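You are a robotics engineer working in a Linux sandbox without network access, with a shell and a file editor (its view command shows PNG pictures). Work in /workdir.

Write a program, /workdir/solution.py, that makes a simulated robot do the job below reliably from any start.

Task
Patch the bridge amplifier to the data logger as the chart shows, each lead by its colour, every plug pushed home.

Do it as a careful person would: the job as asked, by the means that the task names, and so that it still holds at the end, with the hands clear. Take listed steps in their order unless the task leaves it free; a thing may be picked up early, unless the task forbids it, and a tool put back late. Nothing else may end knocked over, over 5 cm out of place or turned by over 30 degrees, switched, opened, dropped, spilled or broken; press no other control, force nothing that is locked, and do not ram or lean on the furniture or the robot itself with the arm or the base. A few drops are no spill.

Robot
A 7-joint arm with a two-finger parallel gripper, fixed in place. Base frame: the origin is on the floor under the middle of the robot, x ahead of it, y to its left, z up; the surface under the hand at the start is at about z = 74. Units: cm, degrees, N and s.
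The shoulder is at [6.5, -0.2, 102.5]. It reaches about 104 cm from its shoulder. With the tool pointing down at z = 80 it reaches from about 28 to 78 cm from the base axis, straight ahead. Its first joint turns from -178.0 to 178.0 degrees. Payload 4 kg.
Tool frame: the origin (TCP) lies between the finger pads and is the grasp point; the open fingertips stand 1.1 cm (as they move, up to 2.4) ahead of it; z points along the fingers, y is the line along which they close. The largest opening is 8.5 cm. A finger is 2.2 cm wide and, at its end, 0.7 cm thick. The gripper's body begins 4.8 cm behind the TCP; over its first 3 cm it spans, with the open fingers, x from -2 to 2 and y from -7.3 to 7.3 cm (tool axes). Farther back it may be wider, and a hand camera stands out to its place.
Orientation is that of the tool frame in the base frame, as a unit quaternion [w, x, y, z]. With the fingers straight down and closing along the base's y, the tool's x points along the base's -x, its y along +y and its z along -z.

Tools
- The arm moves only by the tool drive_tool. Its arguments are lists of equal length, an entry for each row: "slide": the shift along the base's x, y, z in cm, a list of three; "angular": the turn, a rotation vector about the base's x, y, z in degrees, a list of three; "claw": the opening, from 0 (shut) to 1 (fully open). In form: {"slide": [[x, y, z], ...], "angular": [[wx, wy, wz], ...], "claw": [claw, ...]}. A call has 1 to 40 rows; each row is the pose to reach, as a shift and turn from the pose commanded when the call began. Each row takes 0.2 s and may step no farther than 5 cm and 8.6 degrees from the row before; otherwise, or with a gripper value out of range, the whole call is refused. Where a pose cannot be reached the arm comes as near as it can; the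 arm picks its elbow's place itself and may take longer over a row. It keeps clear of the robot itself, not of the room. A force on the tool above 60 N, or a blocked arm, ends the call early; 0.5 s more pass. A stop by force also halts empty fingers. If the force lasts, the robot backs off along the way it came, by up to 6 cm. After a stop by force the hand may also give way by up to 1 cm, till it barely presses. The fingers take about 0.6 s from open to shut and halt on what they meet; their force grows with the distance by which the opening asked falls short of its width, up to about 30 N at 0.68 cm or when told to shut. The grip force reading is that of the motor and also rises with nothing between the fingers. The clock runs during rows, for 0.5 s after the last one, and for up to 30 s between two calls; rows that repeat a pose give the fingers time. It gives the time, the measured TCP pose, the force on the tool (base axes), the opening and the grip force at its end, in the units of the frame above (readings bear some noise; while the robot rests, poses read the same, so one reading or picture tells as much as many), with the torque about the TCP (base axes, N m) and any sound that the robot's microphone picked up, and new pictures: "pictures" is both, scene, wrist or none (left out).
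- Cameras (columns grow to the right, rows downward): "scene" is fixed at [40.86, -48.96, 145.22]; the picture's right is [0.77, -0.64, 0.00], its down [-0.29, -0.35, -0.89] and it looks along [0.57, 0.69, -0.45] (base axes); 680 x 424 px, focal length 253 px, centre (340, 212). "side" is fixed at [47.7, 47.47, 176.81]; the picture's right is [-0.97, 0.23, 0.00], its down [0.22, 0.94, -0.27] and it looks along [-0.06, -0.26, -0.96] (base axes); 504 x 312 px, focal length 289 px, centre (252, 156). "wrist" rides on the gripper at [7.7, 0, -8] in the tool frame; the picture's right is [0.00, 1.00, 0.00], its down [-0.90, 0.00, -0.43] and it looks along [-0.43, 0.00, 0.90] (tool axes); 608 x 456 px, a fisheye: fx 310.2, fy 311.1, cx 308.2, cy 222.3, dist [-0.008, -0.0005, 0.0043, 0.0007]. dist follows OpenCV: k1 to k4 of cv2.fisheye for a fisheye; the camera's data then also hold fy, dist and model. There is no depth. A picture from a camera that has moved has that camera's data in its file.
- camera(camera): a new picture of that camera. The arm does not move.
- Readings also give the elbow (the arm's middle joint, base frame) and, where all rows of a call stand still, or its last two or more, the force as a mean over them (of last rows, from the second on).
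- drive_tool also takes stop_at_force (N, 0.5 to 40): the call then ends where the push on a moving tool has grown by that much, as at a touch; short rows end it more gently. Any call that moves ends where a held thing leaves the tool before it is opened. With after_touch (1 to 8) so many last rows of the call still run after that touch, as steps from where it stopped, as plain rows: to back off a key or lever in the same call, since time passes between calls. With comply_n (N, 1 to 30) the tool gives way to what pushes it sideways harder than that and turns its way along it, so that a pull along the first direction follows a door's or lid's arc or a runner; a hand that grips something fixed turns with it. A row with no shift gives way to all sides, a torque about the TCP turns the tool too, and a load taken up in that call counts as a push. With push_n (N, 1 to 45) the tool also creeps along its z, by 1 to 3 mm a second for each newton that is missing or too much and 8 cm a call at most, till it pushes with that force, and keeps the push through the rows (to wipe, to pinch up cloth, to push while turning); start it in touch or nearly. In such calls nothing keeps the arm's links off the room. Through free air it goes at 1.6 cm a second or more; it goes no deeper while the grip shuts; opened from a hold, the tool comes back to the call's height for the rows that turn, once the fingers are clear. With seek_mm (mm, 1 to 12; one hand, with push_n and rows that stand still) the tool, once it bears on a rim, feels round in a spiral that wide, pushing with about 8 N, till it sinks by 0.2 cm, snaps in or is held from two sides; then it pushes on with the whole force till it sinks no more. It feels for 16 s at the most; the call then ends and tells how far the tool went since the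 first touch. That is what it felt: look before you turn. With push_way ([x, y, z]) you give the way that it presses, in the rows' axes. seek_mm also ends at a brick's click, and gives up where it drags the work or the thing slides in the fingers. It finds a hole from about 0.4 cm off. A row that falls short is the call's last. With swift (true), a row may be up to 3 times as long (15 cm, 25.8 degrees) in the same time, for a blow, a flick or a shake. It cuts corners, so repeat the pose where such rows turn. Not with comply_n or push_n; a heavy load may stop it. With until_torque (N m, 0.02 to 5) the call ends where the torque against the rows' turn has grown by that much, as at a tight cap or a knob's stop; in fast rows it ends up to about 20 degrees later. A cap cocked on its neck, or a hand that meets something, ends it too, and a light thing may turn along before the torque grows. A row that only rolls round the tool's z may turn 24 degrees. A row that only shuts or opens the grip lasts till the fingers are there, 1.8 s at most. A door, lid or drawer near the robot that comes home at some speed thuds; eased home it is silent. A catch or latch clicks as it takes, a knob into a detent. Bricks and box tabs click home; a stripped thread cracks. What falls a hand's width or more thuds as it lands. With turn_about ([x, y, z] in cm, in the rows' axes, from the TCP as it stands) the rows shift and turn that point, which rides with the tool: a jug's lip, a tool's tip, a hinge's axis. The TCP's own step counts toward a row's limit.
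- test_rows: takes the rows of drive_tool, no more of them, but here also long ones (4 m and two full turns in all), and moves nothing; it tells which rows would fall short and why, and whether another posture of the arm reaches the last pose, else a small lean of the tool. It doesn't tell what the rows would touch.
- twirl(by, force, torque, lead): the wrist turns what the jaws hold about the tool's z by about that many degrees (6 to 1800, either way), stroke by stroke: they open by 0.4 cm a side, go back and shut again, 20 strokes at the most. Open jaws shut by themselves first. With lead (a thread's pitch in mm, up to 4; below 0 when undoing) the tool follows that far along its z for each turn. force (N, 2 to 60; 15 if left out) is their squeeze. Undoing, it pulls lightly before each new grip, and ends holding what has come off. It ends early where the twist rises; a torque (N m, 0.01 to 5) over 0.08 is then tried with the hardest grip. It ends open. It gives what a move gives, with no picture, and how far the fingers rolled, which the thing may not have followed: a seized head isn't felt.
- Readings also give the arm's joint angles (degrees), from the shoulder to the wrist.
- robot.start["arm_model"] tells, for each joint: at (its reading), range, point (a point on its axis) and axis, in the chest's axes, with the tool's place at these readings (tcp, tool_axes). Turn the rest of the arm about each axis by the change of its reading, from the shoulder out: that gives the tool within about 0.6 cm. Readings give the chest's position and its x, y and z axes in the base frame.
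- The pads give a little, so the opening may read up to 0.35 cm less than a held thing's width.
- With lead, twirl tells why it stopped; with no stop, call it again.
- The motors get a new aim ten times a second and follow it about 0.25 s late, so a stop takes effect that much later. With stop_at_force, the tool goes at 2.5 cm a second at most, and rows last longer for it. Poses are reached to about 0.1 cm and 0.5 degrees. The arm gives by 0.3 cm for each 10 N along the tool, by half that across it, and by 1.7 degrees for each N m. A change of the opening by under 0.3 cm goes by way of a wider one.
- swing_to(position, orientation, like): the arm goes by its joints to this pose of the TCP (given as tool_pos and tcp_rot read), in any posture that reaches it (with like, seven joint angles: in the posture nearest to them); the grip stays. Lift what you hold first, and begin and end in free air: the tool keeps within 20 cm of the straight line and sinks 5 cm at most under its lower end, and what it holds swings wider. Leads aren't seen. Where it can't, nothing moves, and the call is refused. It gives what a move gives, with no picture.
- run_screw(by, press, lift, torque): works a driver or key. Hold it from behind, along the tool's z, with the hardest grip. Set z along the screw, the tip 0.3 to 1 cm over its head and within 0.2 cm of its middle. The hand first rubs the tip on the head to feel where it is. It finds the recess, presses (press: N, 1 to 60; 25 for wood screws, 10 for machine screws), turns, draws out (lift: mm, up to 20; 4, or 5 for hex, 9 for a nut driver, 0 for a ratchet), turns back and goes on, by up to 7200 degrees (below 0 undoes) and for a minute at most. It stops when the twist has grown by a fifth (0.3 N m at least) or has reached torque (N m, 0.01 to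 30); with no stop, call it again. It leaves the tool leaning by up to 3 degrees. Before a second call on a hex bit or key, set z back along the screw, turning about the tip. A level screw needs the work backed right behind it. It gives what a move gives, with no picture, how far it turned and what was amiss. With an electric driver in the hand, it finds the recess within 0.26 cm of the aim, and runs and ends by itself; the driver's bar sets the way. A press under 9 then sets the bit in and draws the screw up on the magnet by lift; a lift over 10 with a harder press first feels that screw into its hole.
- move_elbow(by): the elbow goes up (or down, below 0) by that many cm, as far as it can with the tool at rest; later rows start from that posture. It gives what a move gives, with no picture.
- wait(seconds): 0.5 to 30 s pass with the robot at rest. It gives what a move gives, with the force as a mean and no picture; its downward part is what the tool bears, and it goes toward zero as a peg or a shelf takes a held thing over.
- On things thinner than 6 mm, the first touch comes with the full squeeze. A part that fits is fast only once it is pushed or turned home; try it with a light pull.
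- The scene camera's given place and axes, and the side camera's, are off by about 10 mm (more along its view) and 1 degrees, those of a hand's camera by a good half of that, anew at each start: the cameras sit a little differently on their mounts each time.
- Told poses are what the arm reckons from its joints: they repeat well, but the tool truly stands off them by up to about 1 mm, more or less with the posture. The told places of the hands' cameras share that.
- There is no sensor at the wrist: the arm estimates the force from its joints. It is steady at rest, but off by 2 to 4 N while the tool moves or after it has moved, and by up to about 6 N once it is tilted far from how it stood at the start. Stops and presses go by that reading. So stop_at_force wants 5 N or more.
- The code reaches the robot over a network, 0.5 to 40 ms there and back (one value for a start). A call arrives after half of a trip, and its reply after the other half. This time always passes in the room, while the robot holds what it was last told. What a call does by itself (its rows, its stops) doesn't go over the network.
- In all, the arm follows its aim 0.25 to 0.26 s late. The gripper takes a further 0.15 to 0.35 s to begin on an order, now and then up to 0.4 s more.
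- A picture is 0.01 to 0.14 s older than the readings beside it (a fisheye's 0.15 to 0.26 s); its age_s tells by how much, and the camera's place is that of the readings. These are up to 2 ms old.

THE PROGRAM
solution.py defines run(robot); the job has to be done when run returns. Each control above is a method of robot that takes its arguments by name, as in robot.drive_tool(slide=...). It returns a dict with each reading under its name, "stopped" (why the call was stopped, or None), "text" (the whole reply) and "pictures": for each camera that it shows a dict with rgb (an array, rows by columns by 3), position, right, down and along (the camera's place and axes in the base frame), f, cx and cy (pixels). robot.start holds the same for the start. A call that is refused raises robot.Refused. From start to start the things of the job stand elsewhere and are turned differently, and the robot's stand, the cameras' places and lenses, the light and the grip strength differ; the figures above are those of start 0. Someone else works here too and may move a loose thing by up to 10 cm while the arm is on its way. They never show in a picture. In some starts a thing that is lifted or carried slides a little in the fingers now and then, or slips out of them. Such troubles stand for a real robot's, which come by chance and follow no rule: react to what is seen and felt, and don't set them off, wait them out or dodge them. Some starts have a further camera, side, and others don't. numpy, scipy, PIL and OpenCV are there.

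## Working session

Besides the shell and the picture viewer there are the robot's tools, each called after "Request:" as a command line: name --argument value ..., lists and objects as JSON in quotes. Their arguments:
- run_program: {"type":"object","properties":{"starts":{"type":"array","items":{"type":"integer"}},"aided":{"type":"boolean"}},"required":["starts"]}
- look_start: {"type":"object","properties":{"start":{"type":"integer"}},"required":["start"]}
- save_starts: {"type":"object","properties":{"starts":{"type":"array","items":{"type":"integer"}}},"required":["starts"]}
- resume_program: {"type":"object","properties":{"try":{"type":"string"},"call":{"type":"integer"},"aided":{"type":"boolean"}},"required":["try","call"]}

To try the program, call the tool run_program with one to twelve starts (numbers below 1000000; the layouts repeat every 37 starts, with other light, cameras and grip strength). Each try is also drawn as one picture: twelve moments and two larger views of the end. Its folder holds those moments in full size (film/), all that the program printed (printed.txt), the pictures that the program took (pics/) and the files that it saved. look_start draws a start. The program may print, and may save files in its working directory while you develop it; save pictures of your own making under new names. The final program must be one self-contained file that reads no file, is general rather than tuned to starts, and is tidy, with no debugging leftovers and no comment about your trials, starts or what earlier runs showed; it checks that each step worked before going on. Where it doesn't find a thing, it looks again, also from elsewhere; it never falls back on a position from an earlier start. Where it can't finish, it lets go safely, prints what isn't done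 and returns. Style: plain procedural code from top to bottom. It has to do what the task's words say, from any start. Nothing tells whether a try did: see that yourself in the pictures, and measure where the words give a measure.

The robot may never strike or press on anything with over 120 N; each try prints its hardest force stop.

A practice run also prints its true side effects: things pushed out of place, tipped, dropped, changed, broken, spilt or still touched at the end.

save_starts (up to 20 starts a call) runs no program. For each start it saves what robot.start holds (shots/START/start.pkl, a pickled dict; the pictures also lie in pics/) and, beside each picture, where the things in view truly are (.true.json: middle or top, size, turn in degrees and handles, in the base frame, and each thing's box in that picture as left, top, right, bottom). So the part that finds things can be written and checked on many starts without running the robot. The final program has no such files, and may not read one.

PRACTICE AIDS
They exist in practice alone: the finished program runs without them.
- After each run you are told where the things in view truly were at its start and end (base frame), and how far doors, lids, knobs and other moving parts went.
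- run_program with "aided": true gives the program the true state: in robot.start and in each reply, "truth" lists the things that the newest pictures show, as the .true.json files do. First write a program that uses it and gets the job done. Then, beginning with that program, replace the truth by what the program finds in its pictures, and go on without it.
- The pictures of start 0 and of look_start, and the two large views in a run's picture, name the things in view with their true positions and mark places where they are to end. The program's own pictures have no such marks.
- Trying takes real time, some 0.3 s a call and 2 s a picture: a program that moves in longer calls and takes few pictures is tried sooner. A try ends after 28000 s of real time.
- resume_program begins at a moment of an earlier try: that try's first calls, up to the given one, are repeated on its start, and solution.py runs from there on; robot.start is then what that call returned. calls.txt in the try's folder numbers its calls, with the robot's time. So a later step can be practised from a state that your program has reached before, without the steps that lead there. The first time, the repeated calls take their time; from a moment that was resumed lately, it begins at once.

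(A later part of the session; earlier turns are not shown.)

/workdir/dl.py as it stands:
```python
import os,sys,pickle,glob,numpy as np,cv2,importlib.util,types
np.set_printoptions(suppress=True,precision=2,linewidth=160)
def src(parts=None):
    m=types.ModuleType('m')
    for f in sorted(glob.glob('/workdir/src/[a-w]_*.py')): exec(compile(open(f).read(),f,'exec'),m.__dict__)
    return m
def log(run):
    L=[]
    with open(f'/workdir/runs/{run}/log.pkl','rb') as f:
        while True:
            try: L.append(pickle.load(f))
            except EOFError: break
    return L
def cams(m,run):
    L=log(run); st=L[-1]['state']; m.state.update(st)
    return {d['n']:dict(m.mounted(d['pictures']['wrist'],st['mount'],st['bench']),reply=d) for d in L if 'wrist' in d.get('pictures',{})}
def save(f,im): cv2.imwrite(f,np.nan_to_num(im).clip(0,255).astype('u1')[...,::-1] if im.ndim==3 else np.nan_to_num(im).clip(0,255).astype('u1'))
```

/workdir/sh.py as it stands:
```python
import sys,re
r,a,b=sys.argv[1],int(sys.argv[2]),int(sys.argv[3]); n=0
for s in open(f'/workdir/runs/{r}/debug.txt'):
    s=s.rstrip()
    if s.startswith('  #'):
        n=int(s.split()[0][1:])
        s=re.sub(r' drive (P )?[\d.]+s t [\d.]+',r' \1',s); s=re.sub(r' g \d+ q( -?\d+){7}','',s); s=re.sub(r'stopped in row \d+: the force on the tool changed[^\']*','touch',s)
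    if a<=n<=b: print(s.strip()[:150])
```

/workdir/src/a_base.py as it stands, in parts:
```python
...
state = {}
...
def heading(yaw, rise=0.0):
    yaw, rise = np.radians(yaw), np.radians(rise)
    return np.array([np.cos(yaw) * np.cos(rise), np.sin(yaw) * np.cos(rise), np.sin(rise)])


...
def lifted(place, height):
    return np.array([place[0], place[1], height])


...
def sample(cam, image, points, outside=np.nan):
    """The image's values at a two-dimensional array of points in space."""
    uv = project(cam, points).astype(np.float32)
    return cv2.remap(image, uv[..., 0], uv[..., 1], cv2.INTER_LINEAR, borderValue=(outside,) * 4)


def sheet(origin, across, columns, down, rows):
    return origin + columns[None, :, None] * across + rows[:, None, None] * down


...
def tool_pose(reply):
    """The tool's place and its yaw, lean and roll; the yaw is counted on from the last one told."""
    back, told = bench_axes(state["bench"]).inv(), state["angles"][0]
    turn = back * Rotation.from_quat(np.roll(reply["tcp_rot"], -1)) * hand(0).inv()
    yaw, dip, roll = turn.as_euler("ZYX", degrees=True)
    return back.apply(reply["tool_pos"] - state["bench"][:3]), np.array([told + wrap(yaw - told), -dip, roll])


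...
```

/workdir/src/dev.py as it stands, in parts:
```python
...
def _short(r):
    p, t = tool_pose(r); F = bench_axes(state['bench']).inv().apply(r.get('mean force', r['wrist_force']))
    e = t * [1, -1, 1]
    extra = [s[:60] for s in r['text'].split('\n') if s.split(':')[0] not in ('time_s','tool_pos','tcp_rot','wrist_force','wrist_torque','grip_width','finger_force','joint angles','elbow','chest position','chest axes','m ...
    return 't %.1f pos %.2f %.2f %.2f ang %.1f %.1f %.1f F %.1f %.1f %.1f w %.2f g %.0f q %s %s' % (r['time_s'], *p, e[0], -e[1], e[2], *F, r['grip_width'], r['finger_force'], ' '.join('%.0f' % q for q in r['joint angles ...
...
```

```bash
cd /workdir && python ev.py 012_start7,012_start8,012_start10,012_start11,012_start13,012_start17,012_start20,012_start9 13 900 | grep -v 'clear.* g$' | grep -v 'h h SNAP$' | cut -c1-150
```

```text
== 012_start7
#147 job yellow A3 (-8,-2,-66) (-16,-5,-80) g
#226 job black A6 (-16,-12,46) (-11,-21,21) g
#288 job white L6 (-13,-22,-72) g1.5/0:0.37 h a0.65? h SNAP
#338 job red A0 (-15,16,-10) (-13,20,-15) g
#387 inspect
#388 all seven leads are patched
== 012_start8
#27 clear red (-10,17,-1) g a-0.30?
#57 job green A1 (-15,-6,0) (-14,-11,1) g a0.20? h a0.25? h SNAP
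#73 job green L0 (-15,-4,-79) g1.5/0:0.47 h a1.05? h SNAP
#90 job yellow A3 (-14,0,9) (-15,4,6) g a0.20?
#104 job yellow A3 (-14,0,-21) (-16,15,16) g h a0.20? h SNAP
#120 job yellow L1 (-14,14,z1.0,70) g-4.0/0:1.17
#129 job yellow L1 (-14,14,z1.0,70) g4.2/12:1.45 h a-0.25 h THUD#145
#164 job orange A5 (-14,7,-2) (-13,9,-15) g-2.8/12:1.08 a0.80 a0.85 h a0.70 h SNAP
#181 job orange L3 (-15,6,76) g-2.8/0:0.6 h a-0.10 h m-0.02 m-0.01 m0.00 m-0.00 m-0.02 m0.00 SNAP
#216 job black A6 (-6,-19,9) (-5,-23,11) g h a0.25? h SNAP
#248 job white A4 (-13,-26,14) (-12,-30,14) g a-0.45? h a0.60? h SNAP
#264 job white L6 (-12,-21,-70) g1.5/0:0.39 a-0.05 h a1.00 H0.75/1.36 SNAP
#281 job blue A2 (-10,27,-26) (-7,31,-26) g-0.2/0:0.1 h a0.35? h SNAP
#314 job red A0 (-19,14,-41) (-15,15,-50) g0.5/24:0.59
#339 job red L2 (-6,7,-69) g-0.2/0:1.62 h POP#348 a1.10? h SNAP
#357 inspect logger 1 yellow
#359 job yellow L1 (-5,6,z1.7,-43) g-4.8/0:5.66
#370 job yellow L1 (-4,6,z1.5,-41) g-3.4/24:6.28 H0/0.24 POP#379 THUD#379
#387 inspect amplifier 1 green
#389 job green A1 (-11,8,z1.1,-44) g0.5/0:0.53 h a0.60? h SNAP
#406 job yellow L1 (-3,6,z2.2,-37) g-4.8/0:4.58 H0/0.4 POP#415
#423 inspect amplifier 1 green
#425 job green A1 (-12,12,121) g4.2/0:1.96 a0.45? a-1.60? h a1.50 H0.39/1.4
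#460 job yellow L1 (-11,5,-2) g-0.2/0:0.15 a0.30? a0.25? h a0.25? h SNAP
#478 inspect
#479 all seven leads are patched
== 012_start10
#55 clear yellow (-28,2,179) gone
#76 job green A1 (-15,-0,13) (-15,-10,-8) g2.8/0:1.42
#101 job white L6 (-17,-22,-84) g-2.8/0:0.54 a1.80 H0.19/1.41
#117 job white L6 (-17,-22,-60) g1.5/12:0.46 a0.20? h a0.85? h SNAP
#167 job red A0 (-18,14,2) (-18,9,3) g
#248 job black A6 (-16,-13,59) (-6,-21,30) g-0.2/0:0.07
#297 job yellow A3 (-14,1,z1.0,14) (-15,3,4) g-2.8/-12:1.24
#312 job yellow A3 (-14,2,-24) (-16,16,24) g-0.8/0:0.33 a0.80 a0.80 h a0.85 h SNAP
#381 inspect
#382 all seven leads are patched
== 012_start11
#69 clear orange (-26,12,160) gone
#110 job yellow A3 (-11,-1,7) (-13,3,3) g2.8/0:1.1
#169 job orange L3 (-2,-6,40) g-4.8/-24:4.77 H0/0.33 POP#178
#186 inspect amplifier 5 orange
#286 job orange A5 (-17,-8,-51) (-16,-4,26) g-0.2/12:0.1
#333 job black A6 (-15,-16,z2.3,-3) (-15,-18,10) g-2.8/0:0.41
#348 job black A6 (-13,-16,17) (-15,-29,-24) g-0.8/0:0.11 a0.75 a0.70 h a0.70 h SNAP
#383 inspect
#384 all seven leads are patched
== 012_start13
#41 clear yellow (-12,-3,9) g0.5/0:0.15
#70 clear black (-12,-17,9) g a-0.20?
#119 job yellow A3 (-14,-1,-10) (-14,4,-6) g
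#149 job yellow L1 (-14,10,z1.1,56) g-0.2/0:0.29 a-0.05 a-0.05 h h m0.21 SNAP
#201 job black A6 (-16,-15,25) (-12,-21,17) g-0.8/0:0.22 a0.50?
#235 job black L5 (-16,-27,-78) gone
#249 job black L5  POP#254 tow [-16.   3.   0.] h SNAP
#279 job white A4 (0,-21,-30) (-1,-26,-28) g-4.8/12:3.54 H0/0.23
#294 job red A0 (-14,16,2) (-14,20,1) g-0.2/-12:0.25
#374 job white A4 (-4,-29,-23) (-7,-30,-18) g0.5/0:0.23 a-0.20 h a0.45? h SNAP
#411 inspect
#412 all seven leads are patched
== 012_start17
#132 job yellow A3 (-15,-2,-6) (-16,2,-10) g
#162 job yellow L1 (-15,17,z1.0,76) g2.8/0:0.82
#222 job black A6 (-16,-15,2) (-13,-20,4) g
#336 job red A0 (-21,9,2) (-22,6,9) g
#385 inspect
#386 all seven leads are patched
== 012_start20
#41 clear orange (-26,11,167) gone
#95 job yellow A3 (-13,-2,9) (-15,2,5) g
#159 job orange L3 (-9,6,53) g1.5/0:0.84 a-0.05 h POP#169 a-0.05 h SNAP
#178 inspect logger 1 yellow
#180 job yellow L1 (-17,8,z1.4,-179) g-0.2/0:0.09 h a-0.15 h m-0.03 m0.08 m-0.01 m0.42 SNAP
#208 job black A6 (-15,-17,z5.2,-4) (-14,-22,-2) g-0.2/0:0.11
#319 job red A0 (-15,16,-19) (-14,18,-30) g-2.8/-12:1.31
#370 inspect
#371 all seven leads are patched
== 012_start9
#76 job yellow A3 (-14,-0,-10) (-13,-3,-1) g-0.2/0:0.08
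#101 job yellow L1 (-3,-8,-11) g-0.8/0:0.1 a0.75 a0.75 h a0.75 h SNAP
#134 job orange L3 (-14,8,74) g-2.8/0:0.58 a0.85 a0.80 h a0.75 h SNAP
#232 job blue L4 (-11,26,46) g1.5/0:0.34 a-0.95 a-0.85 a-0.75 h
#252 job blue L4 (-8,21,40) g a0.15? H0.55/1.36
#320 inspect
#321 all seven leads are patched
```

```bash
cd /workdir && cat > tk.py <<'EOF'
from dl import *
m=src()
# tk.py RUN:n ... close view before the take at call n, with the fingers' footprints
out=[]
for a in sys.argv[1:]:
    r,ns=a.split(':'); C=cams(m,r); L={d['n']:d for d in log(r)}
    for n in map(int,ns.split(',')):
        k=max(k for k in C if k<n)
        m.state['angles']=np.zeros(3); p,ang=m.tool_pose(L[n+2]); w=L[n+1]['grip_width']
        c=C[k-1]; cell=.06; R=7
        im=m.sample(c,c['rgb'].astype('f4'),m.sheet(m.lifted(p,.7),-m.Y,np.arange(-R,R,cell),-m.X,np.arange(-R,R,cell)),0.)*120/np.median(c['rgb'][:200])
        im=im.clip(0,255).astype('u1')
        for s in (-1,1):
            Q=np.array([u*m.heading(ang[0])+s*v*m.heading(ang[0]+90) for u,v in ((-1.1,w/2),(1.1,w/2),(1.1,w/2+.7),(-1.1,w/2+.7))])
            cv2.polylines(im,[np.int32((R-Q[:,1::-1])/cell)],True,(0,255,255))
        cv2.putText(im,f'{r[9:]} {n} z{p[2]:.1f}',(2,12),0,.45,(255,255,0)); out.append(im)
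n=min(6,len(out))
while len(out)%n: out.append(out[0]*0)
save('v/a.png',np.vstack([np.hstack(out[i:i+n]) for i in range(0,len(out),n)]))
EOF
python tk.py 012_start19:425,443 012_start3:288,90 012_start4:238,64 012_start8:318,124 012_start9:80 012_start6:118,284,339; n=$(grep -n 'passed its limit' runs/012_start4/debug.txt | head -1 | sed 's/.*#\([0-9]*\) .*/\1/'); python sh.py 012_start4 $((n-7)) $((n+1)) | cut -c1-130
```

```text
#433 P  pos -4.28 16.98 22.93 ang -0.2 0.1 -0.0 F -2.3 0.9 -0.1 w 2.80
#434 P  pos -4.34 -16.96 23.04 ang 0.0 0.0 0.1 F -1.2 0.6 -0.4 w 2.80
#435 P  pos -16.27 -23.98 22.99 ang 0.2 -0.2 0.1 F -0.6 0.3 -0.6 w 2.80
#436 P  pos -2.86 -31.03 23.00 ang -0.0 9.9 -0.0 F -2.2 0.7 -0.3 w 2.80
job black ('logger', 5) []
#437  pos -1.66 -13.74 16.50 ang -0.1 -0.0 -0.0 F -1.5 0.2 -0.4 w 2.80
#438  pos -1.66 -13.88 7.78 ang 0.3 -0.0 -0.1 F -1.6 1.1 1.4 w 2.80
#439  pos -1.61 -13.80 5.36 ang 0.4 -0.0 0.0 F -1.0 -0.4 1.1 w 2.80
#440 P  pos -1.82 -14.11 6.49 ang 0.2 0.0 0.4 F -0.7 -2.5 1.2 w 0.32 ['stops so far: 1, the hardest at 60 N', 'stopped in row 3: t
#441  pos -1.93 -14.18 6.43 ang 0.3 -0.1 0.4 F -1.0 0.5 -0.5 w 2.09 ['stops so far: 1, the hardest at 60 N']
```

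View /workdir/v/a.png

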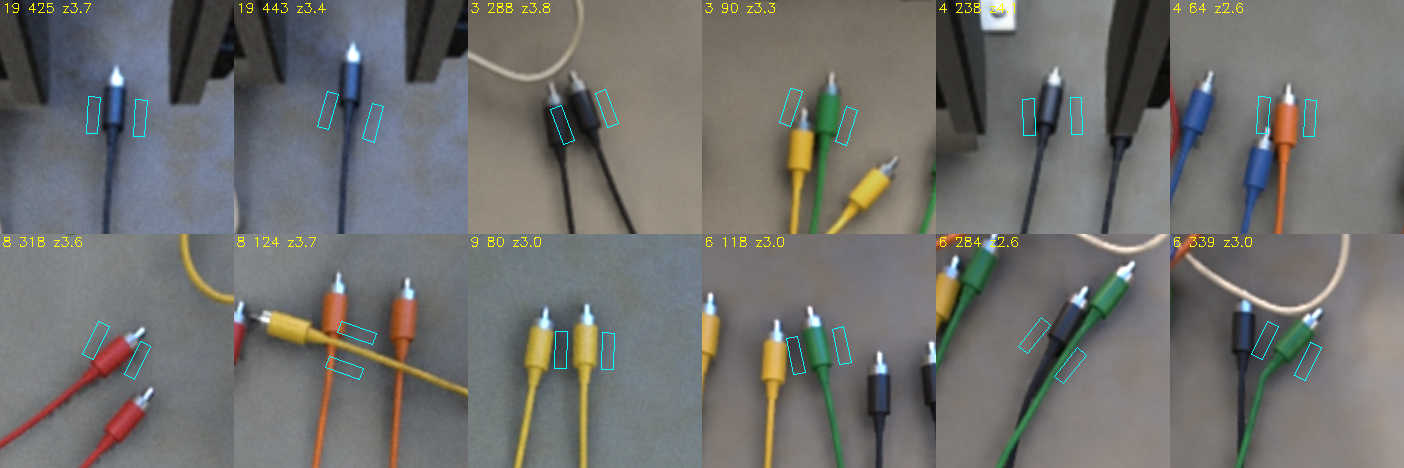

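```bash
cd /workdir; wc -l src/*.py; cat src/a_base.py
```

```text
  202 src/a_base.py
   99 src/b_panel.py
   47 src/b_reading.py
  202 src/c_plug.py
  104 src/d_room.py
   38 src/dev.py
  290 src/e_hand.py
  130 src/f_job.py
 1112 total
"""Patch the bridge amplifier to the data logger as the chart shows.

Lengths are in cm and angles in degrees. "Bench" coordinates have their origin on the bench top
under the amplifier's middle socket: x into the panels, y to the left, z up.
"""
import cv2
import numpy as np
from scipy.optimize import least_squares, linear_sum_assignment
from scipy.spatial.transform import Rotation

# The two panels: socket pitch, and each row's set-back and height over the bench.
BENCH_Z = 74.0
PITCH = 4.59
ROWS = {"amplifier": (0.0, 3.4), "logger": (5.51, 10.21)}
SOCKETS = {(row, k): np.array([back, (3 - k) * PITCH, up])
           for row, (back, up) in ROWS.items() for k in range(7)}

# Half the instruments' width, and how far their tops stand over their sockets.
HALF_WIDTH, TOP = 17.0, 3.4

X, Y, Z = np.eye(3)

# The arm: its shoulder (base frame), the wrist's distance behind the TCP, and the fingertips' ahead of it.
SHOULDER, WRIST, FINGERTIP = np.array([6.0, 0.0, 102.5]), 31.0, 2.4
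FULL_OPENING = 8.5

# What the program has learnt of this start, and what the arm was last told.
state = {}


# ---------------------------------------------------------------- geometry

def heading(yaw, rise=0.0):
    yaw, rise = np.radians(yaw), np.radians(rise)
    return np.array([np.cos(yaw) * np.cos(rise), np.sin(yaw) * np.cos(rise), np.sin(rise)])


def wrap(angle):
    return (angle + 180.0) % 360.0 - 180.0


def hand(yaw, lean=0.0, roll=0.0):
    """Fingers down and leaning towards `yaw`, the camera behind them."""
    return (Rotation.from_euler("ZYX", [yaw, -lean, roll], degrees=True)
            * Rotation.from_euler("y", 180, degrees=True))


def lifted(place, height):
    return np.array([place[0], place[1], height])


def apart(a, b):
    return np.hypot(a[0] - b[0], a[1] - b[1])


def bench_axes(bench):
    return Rotation.from_euler("z", bench[3], degrees=True)


def mounted(picture, mount, bench):
    """The wrist picture's camera in bench coordinates, corrected for its mounting error."""
    u, _, v = np.linalg.svd(np.array([picture[k] for k in ("right", "down", "along")], float))
    axes = u @ v
    place = np.asarray(picture["position"]) + mount[:3] @ axes
    axes = Rotation.from_rotvec(mount[3:], degrees=True).as_matrix() @ axes
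    turn = bench_axes(bench).as_matrix()
    return dict(picture, place=(place - bench[:3]) @ turn, axes=axes @ turn)


def camera_of(reply):
    return mounted(reply["pictures"]["wrist"], state["mount"], state["bench"])


def project(cam, points):
    c = (points - cam["place"]) @ cam["axes"].T
    r = np.hypot(c[..., 0], c[..., 1]) + 1e-9
    t = np.arctan2(r, c[..., 2])
    scale = t * np.polyval([*cam["dist"][::-1], 1.0], t * t) / r
    return np.stack([cam["cx"] + cam["f"] * scale * c[..., 0],
                     cam["cy"] + cam["fy"] * scale * c[..., 1]], -1)


def sample(cam, image, points, outside=np.nan):
    """The image's values at a two-dimensional array of points in space."""
    uv = project(cam, points).astype(np.float32)
    return cv2.remap(image, uv[..., 0], uv[..., 1], cv2.INTER_LINEAR, borderValue=(outside,) * 4)


def sheet(origin, across, columns, down, rows):
    return origin + columns[None, :, None] * across + rows[:, None, None] * down


def grey(cam):
    return cam["rgb"].astype(np.float32).mean(2)


# ---------------------------------------------------------------- motion

def tool_pose(reply):
    """The tool's place and its yaw, lean and roll; the yaw is counted on from the last one told."""
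    back, told = bench_axes(state["bench"]).inv(), state["angles"][0]
    turn = back * Rotation.from_quat(np.roll(reply["tcp_rot"], -1)) * hand(0).inv()
    yaw, dip, roll = turn.as_euler("ZYX", degrees=True)
    return back.apply(reply["tool_pos"] - state["bench"][:3]), np.array([told + wrap(yaw - told), -dip, roll])


def set_bench(bench):
    """Change the bench frame while the arm rests."""
    state.update(bench=np.array(bench, float), angles=np.zeros(3))
    state["place"], state["angles"] = tool_pose(state["reply"])


def lean_for(*poses):
    """The least lean at which the arm reaches all of these (place, yaw), or else comes nearest."""
    shoulder = bench_axes(state["bench"]).inv().apply(SHOULDER - state["bench"][:3])

    def strain(lean):
        spans = [np.linalg.norm(place - WRIST * hand(yaw, lean).apply(Z) - shoulder) for place, yaw in poses]
        return max(0, 29 - min(spans), max(spans) - 69) + 0.01 * abs(lean)

    return min(range(-12, 25, 2), key=strain)


def leg(place=None, angles=None, opening=None, step=4.0, stay=0):
    """A straight piece of a move: where to, cm a row, and rows of rest at its end."""
    return place, angles, opening, step, stay


def drive(robot, *legs, pictures="none", **options):
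    """Run the legs in as few calls as they fit in; a stop ends the move."""
    place, angles, opening = state["place"], state["angles"], state["opening"]
    rows = []
    for to, to_angles, to_opening, step, stay in legs:
        shift = np.zeros(3) if to is None else to - place
        spin = np.zeros(3) if to_angles is None else to_angles - angles
        opening = opening if to_opening is None else to_opening
        count = int(np.ceil(max(np.linalg.norm(shift) / step, np.linalg.norm(spin) / 7.0, 1.0)))
        for share in [*np.arange(1, count + 1) / count, *[1.0] * stay]:
            rows.append((place + share * shift, angles + share * spin, opening))
        place, angles, _ = rows[-1]
    out = bench_axes(state["bench"])
    while True:
        count = 0
        while count < min(40, len(rows)) and np.linalg.norm(rows[count][1] - state["angles"]) < 150:
            count += 1
        part, rows = rows[:count], rows[count:]
        undo = hand(*state["angles"]).inv()
        reply = robot.drive_tool(
            slide=[out.apply(p - state["place"]).tolist() for p, _, _ in part],
            angular=[out.apply((hand(*a) * undo).as_rotvec(degrees=True)).tolist() for _, a, _ in part],
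            claw=[float(o / FULL_OPENING) for _, _, o in part], pictures="none" if rows else pictures, **options)
        state["place"], state["angles"], state["opening"] = part[-1]
        state["reply"] = reply
        state["heard"] |= {sound for sound in ("snap", "pop") if sound in str(reply.get("heard"))}
        if "out of reach" in reply["text"]:
            reply["stopped"] = reply["stopped"] or "out of reach"
        if reply["stopped"]:
            state["place"], state["angles"] = tool_pose(reply)
        if reply["stopped"] or not rows:
            return reply


def settle(robot, *legs, **options):
    """Move, let the arm come to rest in free air, and count on from where it truly is."""
    reply = drive(robot, *legs, leg(stay=2), **options)
    state["place"], state["angles"] = tool_pose(reply)
    return reply


def look(robot, *legs):
    """Move and take a wrist picture at rest."""
    reply = settle(robot, *legs, pictures="wrist")
    if "wrist" not in reply["pictures"] or reply["stopped"]:
        reply = settle(robot, pictures="wrist")
    return camera_of(reply)


def swing(robot, joints, halvings=3):
    """Go to these joint angles, in shorter swings where a long one is refused."""
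    model = robot.start["arm_model"]
    place, turn = np.array(model["tcp"]), Rotation.from_matrix(np.transpose(model["tool_axes"]))
    for j in reversed(range(7)):
        about = Rotation.from_rotvec(np.multiply(model["axis"][j], joints[j] - model["at"][j]), degrees=True)
        place, turn = model["point"][j] + about.apply(place - model["point"][j]), about * turn
    chest = Rotation.from_matrix(np.transpose(robot.start["chest axes"]))
    try:
        state["reply"] = robot.swing_to(
            position=(robot.start["chest position"] + chest.apply(place)).tolist(),
            orientation=np.roll((chest * turn).as_quat(), 1).tolist(), like=[float(q) for q in joints])
        state["place"], state["angles"] = tool_pose(state["reply"])
    except robot.Refused:
        if halvings:
            swing(robot, (np.array(state["reply"]["joint angles"]) + joints) / 2, halvings - 1)
            swing(robot, joints, halvings - 1)


def face(robot, bearing):
    """Look out along that bearing with the wrist turned over, which puts its last joint in mid-range."""
    joints = state["reply"]["joint angles"]
    if joints[5] > 0:
        swing(robot, np.array([bearing - 40, 4, -50, 125, -70, -8, (joints[6] - 45) / 2]))
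    swing(robot, np.array([bearing - 83, 32, -118, 110, -137, -68, -45]))
```

```bash
cd /workdir; cat src/c_plug.py src/d_room.py
```

```text
# ---------------------------------------------------------------- seeing plugs

# Hue and its tolerance for each coloured lead.
HUES = {"red": (-8, 16), "orange": (20, 10), "yellow": (46, 13), "green": (140, 55), "blue": (215, 40)}
COLOURS = [*HUES, "white", "black"]

# A plug's pose is [x, y, z, yaw, rise] of its barrel's middle. From there to its side, its end and its pin's tip:
RADIUS, HALF, TIP = 0.7, 1.15, 2.65
# How far the barrel's middle stands from the panel when the plug is home.
HOME = 1.45
CELL = 0.2


def ramp(values, low, high):
    return np.clip((values - low) / (high - low), 0, 1)


def lightness(cam):
    """The logarithm of each pixel's brightness over that of the bench around it."""
    if "light" not in cam:
        level = cv2.GaussianBlur(grey(cam), (0, 0), 0.8)
        small = cv2.resize(level.astype(np.uint8), None, fx=0.25, fy=0.25)
        usual = np.median(small[:len(small) // 2])
        small[small < 0.55 * usual] = usual
        cam["light"] = np.log((level + 8) / (cv2.resize(cv2.medianBlur(small, 27), level.shape[::-1]) + np.float32(8)))
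    return cam["light"]


def disc(cam, size):
    """A round brush that is about `size` cm wide on the bench."""
    return cv2.getStructuringElement(cv2.MORPH_ELLIPSE, (int(size / 2 * cam["f"] / cam["place"][2]) * 2 + 1,) * 2)


def likeness(cam, colour):
    """How much each pixel looks like that lead, from 0 to 1."""
    if colour in cam:
        return cam[colour]
    rgb, light = cv2.GaussianBlur(cam["rgb"].astype(np.float32), (0, 0), 0.8) / state["white"], lightness(cam)
    if colour == "black":
        rgb, light = (cv2.morphologyEx(image, cv2.MORPH_OPEN, disc(cam, 0.9)) for image in (rgb, light))
    a, b = rgb @ np.float32([1, -0.5, -0.5]), rgb @ np.float32([0, 0.866, -0.866])
    saturation = np.hypot(a, b) / (rgb.mean(2) + 12)
    if colour == "white":
        ridge = light - cv2.GaussianBlur(light.clip(-0.4), (0, 0), 0.7 * cam["f"] / cam["place"][2])
        like = np.minimum(ramp(ridge, -0.02, 0.07), ramp(light, -0.02, 0.2)) * ramp(saturation, 0.4, 0.25)
    elif colour == "black":
        like = ramp(light, -0.35, -0.8) * ramp(saturation, 0.5, 0.3)
    else:
        middle, width = HUES[colour]
        off = np.abs(wrap(np.degrees(np.arctan2(b, a)) - middle))
        like = ramp(saturation - 0.12 * (colour == "blue"), 0.15, 0.5) * ramp(off, width + 4, width - 2)
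    cam[colour] = like.astype(np.float32)
    return cam[colour]


def strands(cam, colour):
    """Like `likeness`, but without the shadows and bright patches that pass for black and white."""
    if colour in HUES:
        return likeness(cam, colour)
    if (colour, "strands") not in cam:
        light = lightness(cam)
        if colour == "white":
            like = np.minimum(ramp(cv2.morphologyEx(light, cv2.MORPH_TOPHAT, disc(cam, 1.8)), 0.1, 0.25), likeness(cam, colour))
        else:
            like = np.minimum(ramp(cv2.morphologyEx(light, cv2.MORPH_BLACKHAT, disc(cam, 1.8)), 0.3, 0.55), ramp(light, -0.45, -0.75))
        coloured = cv2.dilate(np.max([likeness(cam, other) for other in HUES], 0), disc(cam, 0.5))
        cam[colour, "strands"] = like * ramp(coloured, 0.6, 0.3)
    return cam[colour, "strands"]


def silhouette(colour, along, across, slant):
    """How far a plug's colour covers these spots beside its axis, and how much each spot counts."""
    across = np.abs(across)
    bulge = np.sqrt(np.clip(RADIUS ** 2 - across ** 2, 0, None))
    barrel = np.minimum(RADIUS - across, np.minimum(HALF + slant * bulge - along, HALF + abs(slant) * bulge + along))
    tail = np.minimum(np.interp(along, [-2.2, -2.1, -HALF], [0.21, 0.28, 0.42]) - across, -along)
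    depth = np.maximum(barrel, tail)
    weight = np.interp(depth, [-0.5, -0.3, 0.3, 0.5], [0, 1, 1, 0.5]) * (along > -4)
    if colour == "white":
        nose = along > HALF + slant * bulge - 0.1
        depth = np.where(nose, np.minimum(0.22 - across, TIP - along), depth)
        weight = np.where(nose, (along > HALF + 0.6 + abs(slant) * bulge) * ramp(depth, -0.5, -0.3), weight)
    return ramp(depth, -0.12, 0.12), weight


def misfit(cams, colour, pose):
    """Seen minus expected colour round a plug at this pose, scaled so that seeing nothing gives 1."""
    along, across = np.arange(-3.95, 3.2, 0.1), np.arange(-1.15, 1.2, 0.1)
    axis, errors = heading(*pose[3:]), []
    for cam in cams:
        view = pose[:3] - cam["place"]
        side = np.cross(axis, view)
        cover, weight = silhouette(colour, along[:, None], across, axis @ view / np.linalg.norm(side))
        seen = sample(cam, likeness(cam, colour), sheet(pose[:3], side / np.linalg.norm(side), across, axis, along), 0.0)
        errors.append(weight * (seen - cover) / np.linalg.norm(weight * cover))
    return np.ravel(errors) / np.sqrt(len(cams))


def fit_plug(cams, colour, pose, free):
    """Adjust the `free` parts of a pose to the pictures; the pose and its score (up to 1)."""
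    pose = np.array(pose, float)
    steps = np.diag([0.06, 0.06, 0.06, 2.0, 2.0])[free]
    for _ in range(8):
        slopes = np.array([misfit(cams, colour, pose + d) - misfit(cams, colour, pose - d) for d in steps]) / 2
        change = np.linalg.solve(slopes @ slopes.T + 1e-4 * np.eye(len(free)), -slopes @ misfit(cams, colour, pose))
        pose += change.clip(-4, 4) @ steps
        if np.abs(change).max() < 0.1:
            break
    nose = sheet(pose[:3] + 0.2 * Z, heading(pose[3] + 90), np.arange(-0.4, 0.5, 0.1), heading(*pose[3:]), np.arange(1.4, 2.5, 0.1))
    glint = max(np.percentile(sample(cam, lightness(cam), nose, -1.0), 90) for cam in cams)
    return pose, 1 - np.sum(misfit(cams, colour, pose) ** 2) - (0.2 * ramp(glint, 0.25, 0.0) if colour == "black" else 0)


def hidden(cam, points, level=RADIUS):
    """Which points are out of the picture, behind the fingers, or in line with the instruments."""
    uv = project(cam, points)
    out = (np.hypot(uv[..., 0] - cam["cx"], uv[..., 1] - cam["cy"]) > 0.85 * cam["f"]) | (uv[..., 1] < 6)
    out |= uv[..., 1] - cam["cy"] > 0.13 * cam["f"] + 0.3 * np.clip(np.abs(uv[..., 0] - cam["cx"]) - 80, 0, None)
    edges = [(back - 0.5, up + TOP) for back, up in ROWS.values()] + [(-0.8, RADIUS)]
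    for front, height in edges if level < 3 else edges[1:2]:
        crossing = on_level(cam, points, height)
        out |= (crossing[..., 0] > front) & (np.abs(crossing[..., 1]) < HALF_WIDTH + 0.8)
    return out


def on_level(cam, points, level):
    """Where the lines of sight through these points are at that height."""
    rays = points - cam["place"]
    return cam["place"] + rays * (level - cam["place"][2]) / rays[..., 2:]


def seat(socket):
    """The pose of a plug that is home in this socket."""
    return np.r_[SOCKETS[socket] - HOME * X, 0.0, 0.0]


def plan_view(level):
    """A grid of points over the bench at that height."""
    return sheet(level * Z, X, np.arange(-36, 16, CELL), Y, np.arange(-42, 42, CELL))


def spot_plugs(cam, colour, level):
    """The loose plugs of that colour in a picture, taken to lie at that height, as (score, pose)."""
    points = plan_view(level)
    like = sample(cam, likeness(cam, colour), points, 0.0)
    y, x = np.mgrid[-21:22, -21:22] * CELL
    fits = []
    for yaw in range(0, 360, 15):
        c, s, _ = heading(yaw)
        cover, weight = silhouette(colour, c * x + s * y, c * y - s * x, 0.0)
        fits.append(cv2.filter2D(like, -1, weight ** 2 * (2 * cover - 1) / np.sum((weight * cover) ** 2)))
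    best, yaws = np.max(fits, 0) * ~hidden(cam, points, level), 15 * np.argmax(fits, 0)
    found = []
    while len(found) < 5 and best.max() > 0.4:
        i, j = np.unravel_index(best.argmax(), best.shape)
        found.append((best[i, j], np.r_[points[i, j], yaws[i, j], 0]))
        cv2.circle(best, (int(j), int(i)), 7, 0, -1)
    return found


def place_plug(cams, cam, colour, pose):
    """Fit a plug that `cam` shows to all the pictures, lying flat unless it is clearly raised; pose and score."""
    pose = max((fit_plug([cam], colour, pose + [0, 0, 0, turn, 0], [0, 1, 3]) for turn in (0, 180)), key=lambda fit: fit[1])[0]
    cams = [other for other in cams if other is cam or not hidden(other, pose[None, None, :3], pose[2])]
    if len(cams) == 1:
        return fit_plug(cams, colour, pose, [0, 1, 3])
    poses = [np.r_[on_level(cam, pose[:3], level), pose[3:]] for level in np.arange(RADIUS, 12, 0.5)]
    flat = fit_plug(cams, colour, poses[0], [0, 1, 3])
    free = fit_plug(cams, colour, min(poses, key=lambda p: np.sum(misfit(cams, colour, p) ** 2)), [0, 1, 2, 3, 4])
    state["raw"] = (free[0][[2, 4]].round(2), round(flat[1], 2), round(free[1], 2))  #dev
    return free if free[0][2] > RADIUS + 0.2 and free[1] > flat[1] + 0.02 else flat


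def plausible(pose, colour):
    """Whether a loose plug of that colour can be there: not in a socket, an instrument or a place searched in vain."""
    taken = [seat(socket) for socket in state["filled"]] + [ghost for held, ghost in state["ghosts"] if held == colour]
    on_instrument = pose[0] > 0 and abs(pose[1]) < HALF_WIDTH and pose[2] < ROWS["amplifier"][1] + TOP
    return not on_instrument and all(np.linalg.norm((pose - other)[:3]) > 1.2 for other in taken)


def loose_plugs(cams, colour, level=RADIUS):
    """The plugs of that colour that are in no socket, the surest first."""
    seated = [seat(socket) for socket in state["filled"]]
    count = 2 - list(state["filled"].values()).count(colour)
    hints = [(score, pose, cam) for cam in cams for score, pose in spot_plugs(cam, colour, level)]
    found = []
    for hint, pose, cam in sorted(hints, key=lambda hint: -hint[0]):
        if sum(score > hint for _, score in found) >= count:
            break
        if any(apart(pose, on_level(cam, other[:3], level)) < 1.2 and abs(wrap(pose[3] - other[3])) < 40 for other in seated):
            continue
        if any(apart(pose, on_level(cam, other[:3], level)) < 1.2 for other, _ in found):
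            continue
        pose, score = place_plug(cams, cam, colour, pose)
        pose[3] = wrap(pose[3])
        score -= 0.25 * (abs(pose[1]) > 34)
        if score > 0.55 and plausible(pose, colour) and all(apart(pose, other) > 1.2 for other, _ in found):
            found.append((pose, score))
            print("    seen", colour, round(score, 2), pose.round(2), *state["raw"])  #dev
    return [pose for pose, _ in sorted(found, key=lambda fit: -fit[1])][:count]


# ---------------------------------------------------------------- room for the hand

# The hand's outline at these heights over the fingertips: its reach beyond the opening, and fore and aft.
HAND_HEIGHTS = [0.0, 1.0, 3.6, 4.3, 7.0, 9.5, 11.0]
HAND_WIDTHS = [0.7, 1.2, 1.5, 3.3, 4.6, 5.4, 5.4]
HAND_DEPTHS = [1.1, 1.1, 1.1, 2.0, 2.0, 2.2, 3.9]
# Patched leads stand in loops over the apron: x beyond the first figure, y within the second.
APRON = (-13.0, 18.0)
# The farthest that the two plugs of a lead are taken apart.
SPAN = 25.0


def colour_maps(cams, colours):
    """For each colour, where on the bench the nearest picture shows that lead."""
    points = plan_view(0.3)
    ranges = np.array([np.linalg.norm(points - cam["place"], axis=2) + 1e3 * hidden(cam, points) for cam in cams])
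    shown = (ranges.min(0) < 1e3) & (np.abs(points[..., 1]) < 31.5)
    return [shown * np.choose(ranges.argmin(0), [sample(cam, strands(cam, colour), points, 0.0) for cam in cams])
            for colour in colours]


def straight_run(like, reaches):
    """How well a lead shows at all of these distances along some line through each point."""
    best = 0 * like
    for yaw in range(0, 180, 10):
        probe = np.zeros((25, 25), np.uint8)
        probe[tuple(12 + np.round(np.outer(heading(yaw)[:2], reaches) / CELL).astype(int))] = 1
        best = np.maximum(best, cv2.erode(like, probe, borderValue=0))
    return best


def covering(cams, colours):
    """How clearly another lead lies across each, from 0 to 1: it has a gap through which the other runs on."""
    maps = colour_maps(cams, colours)
    narrow, wide = np.array([0.6, 1.1, 1.6]), np.array([1.1, 1.6, 2.1])
    gaps = [np.maximum(straight_run(like, [*narrow, *-narrow]), straight_run(like, [*wide, *-wide])) - like for like in maps]
    runs = [straight_run(like, np.arange(-1.2, 1.3, 0.3)) for like in maps]
    under = np.array([[np.minimum(gap, run).max() for run in runs] for gap in gaps])
    return dict(zip(colours, ramp((under - under.T).max(1), 0.1, 0.3)))


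def in_apron(points, margin=0.0):
    return (points[..., 0] > APRON[0] - margin) & (np.abs(points[..., 1]) < APRON[1] + margin)


def clear_spot(cams, colour, twins, wish):
    """A place near `wish`, outside the apron and back from the bench's edge, where a plug can lie clear of all cables."""
    points = plan_view(0.3)
    clutter = np.max(colour_maps(cams, set(COLOURS) - {colour}), 0) > 0.5
    for twin in twins:
        offset = points - twin[:3]
        along = offset @ heading(twin[3])
        clutter |= (np.abs(offset @ heading(twin[3] + 90)) < RADIUS) & (along > -9) & (along < TIP)
    room = cv2.distanceTransform(np.uint8(~clutter), cv2.DIST_L2, 5) * CELL
    room = cv2.erode(room, np.ones((1, int(5 / CELL)), np.uint8))
    cost = np.linalg.norm((points - lifted(wish, 0.3)) * [1.5, 1, 1], axis=2) - 7 * np.minimum(room, 2.4)
    cost += 100 * (in_apron(points, 2.0) | (points[..., 0] > -4) | (np.abs(points[..., 1]) > 29))
    cost += 100 * (points[..., 0] < (-21 if colour in state["filled"].values() else -17.5))
    for socket, held in state["filled"].items():
        if held == colour:
            cost += 100 * (np.linalg.norm(points - seat(socket)[:3], axis=2) > SPAN)
    return points.reshape(-1, 3)[cost.argmin()]


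def cables_near(cams, pose):
    """Points round a plug that other plugs and cables fill, one for each 0.25 cm cube."""
    span = np.arange(-8, 8, 0.25)
    flat = sheet(lifted(pose, 0), heading(pose[3]), span, heading(pose[3] + 90), span).reshape(-1, 3)
    points = flat + np.arange(0.2, 13, 0.25)[:, None, None] * Z
    blind = np.array([hidden(cam, points) for cam in cams])
    seen = np.array([[sample(cam, strands(cam, c), points, 0.0) for cam in cams] for c in COLOURS]) * ~blind > 0.5
    low = (seen.sum(1) >= 2).any(0) & (seen.any(0) | blind).all(0) & (points[..., 2] < 1.9)
    tops = np.array([max([0] + [SOCKETS[s][2] + 3 for s, held in state["filled"].items() if held == c]) for c in COLOURS])
    high = ((seen.sum(1) >= 2) & (seen | blind).all(1) & (points[..., 2] < tops[:, None, None])).any(0)
    along, across, up = np.moveaxis((points - pose[:3]) @ np.transpose([heading(pose[3]), heading(pose[3] + 90), Z]), 2, 0)
    width = np.interp(along, [-6.5, -2.6, -1.9], [0.9, 0.6, 0.95])
    itself = (np.abs(across) < width) & (along > -6.5) & (along < TIP + 0.5) & (up < 2.2)
    return points[(low | high) & ~itself]


def in_the_way(cables, place, angles, opening):
    """How much cable (cubic cm) the hand meets on its way down; what it only brushes aside counts less."""
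    back, across, ahead = hand(*angles).inv().apply(cables - place).T
    height = FINGERTIP - ahead
    inside = (height > -0.3) & (np.abs(back) < np.interp(height, HAND_HEIGHTS, HAND_DEPTHS) + 0.1)
    beyond = np.abs(across) - opening / 2
    trodden = inside & (beyond < 0.8) & (np.abs(back) < 1.3)
    brushed = inside & (beyond < np.interp(height, HAND_HEIGHTS, HAND_WIDTHS))
    return (trodden.sum() + 0.15 * brushed.sum()) * 0.25 ** 3


def collides(place, angles, opening):
    """Whether the hand or its camera, coming down to this pose, meets an instrument or a seated plug."""
    points = [[side * depth, across * (opening / 2 + width), FINGERTIP - height]
              for height, width, depth in zip(HAND_HEIGHTS, HAND_WIDTHS, HAND_DEPTHS)
              for side in (-1, 0, 1) for across in np.linspace(-1, 1, 13)]
    points += [[back, across, -6.0] for back in (4, 6, 8, 10) for across in (-2, -1, 0, 1, 2)]
    x, y, z = (place + hand(*angles).apply(points)).T
    boxes = [(back, 30, 0, HALF_WIDTH, up + TOP) for back, up in ROWS.values()]
    boxes += [(at[0] - HOME - 2.3, at[0], at[1], RADIUS, at[2] + RADIUS) for at in map(SOCKETS.get, state["filled"])]
    return any(np.any((x > front - 0.25) & (x < rear) & (np.abs(y - middle) < half + 0.25) & (z < top + 0.25))
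               for front, rear, middle, half, top in boxes)
```

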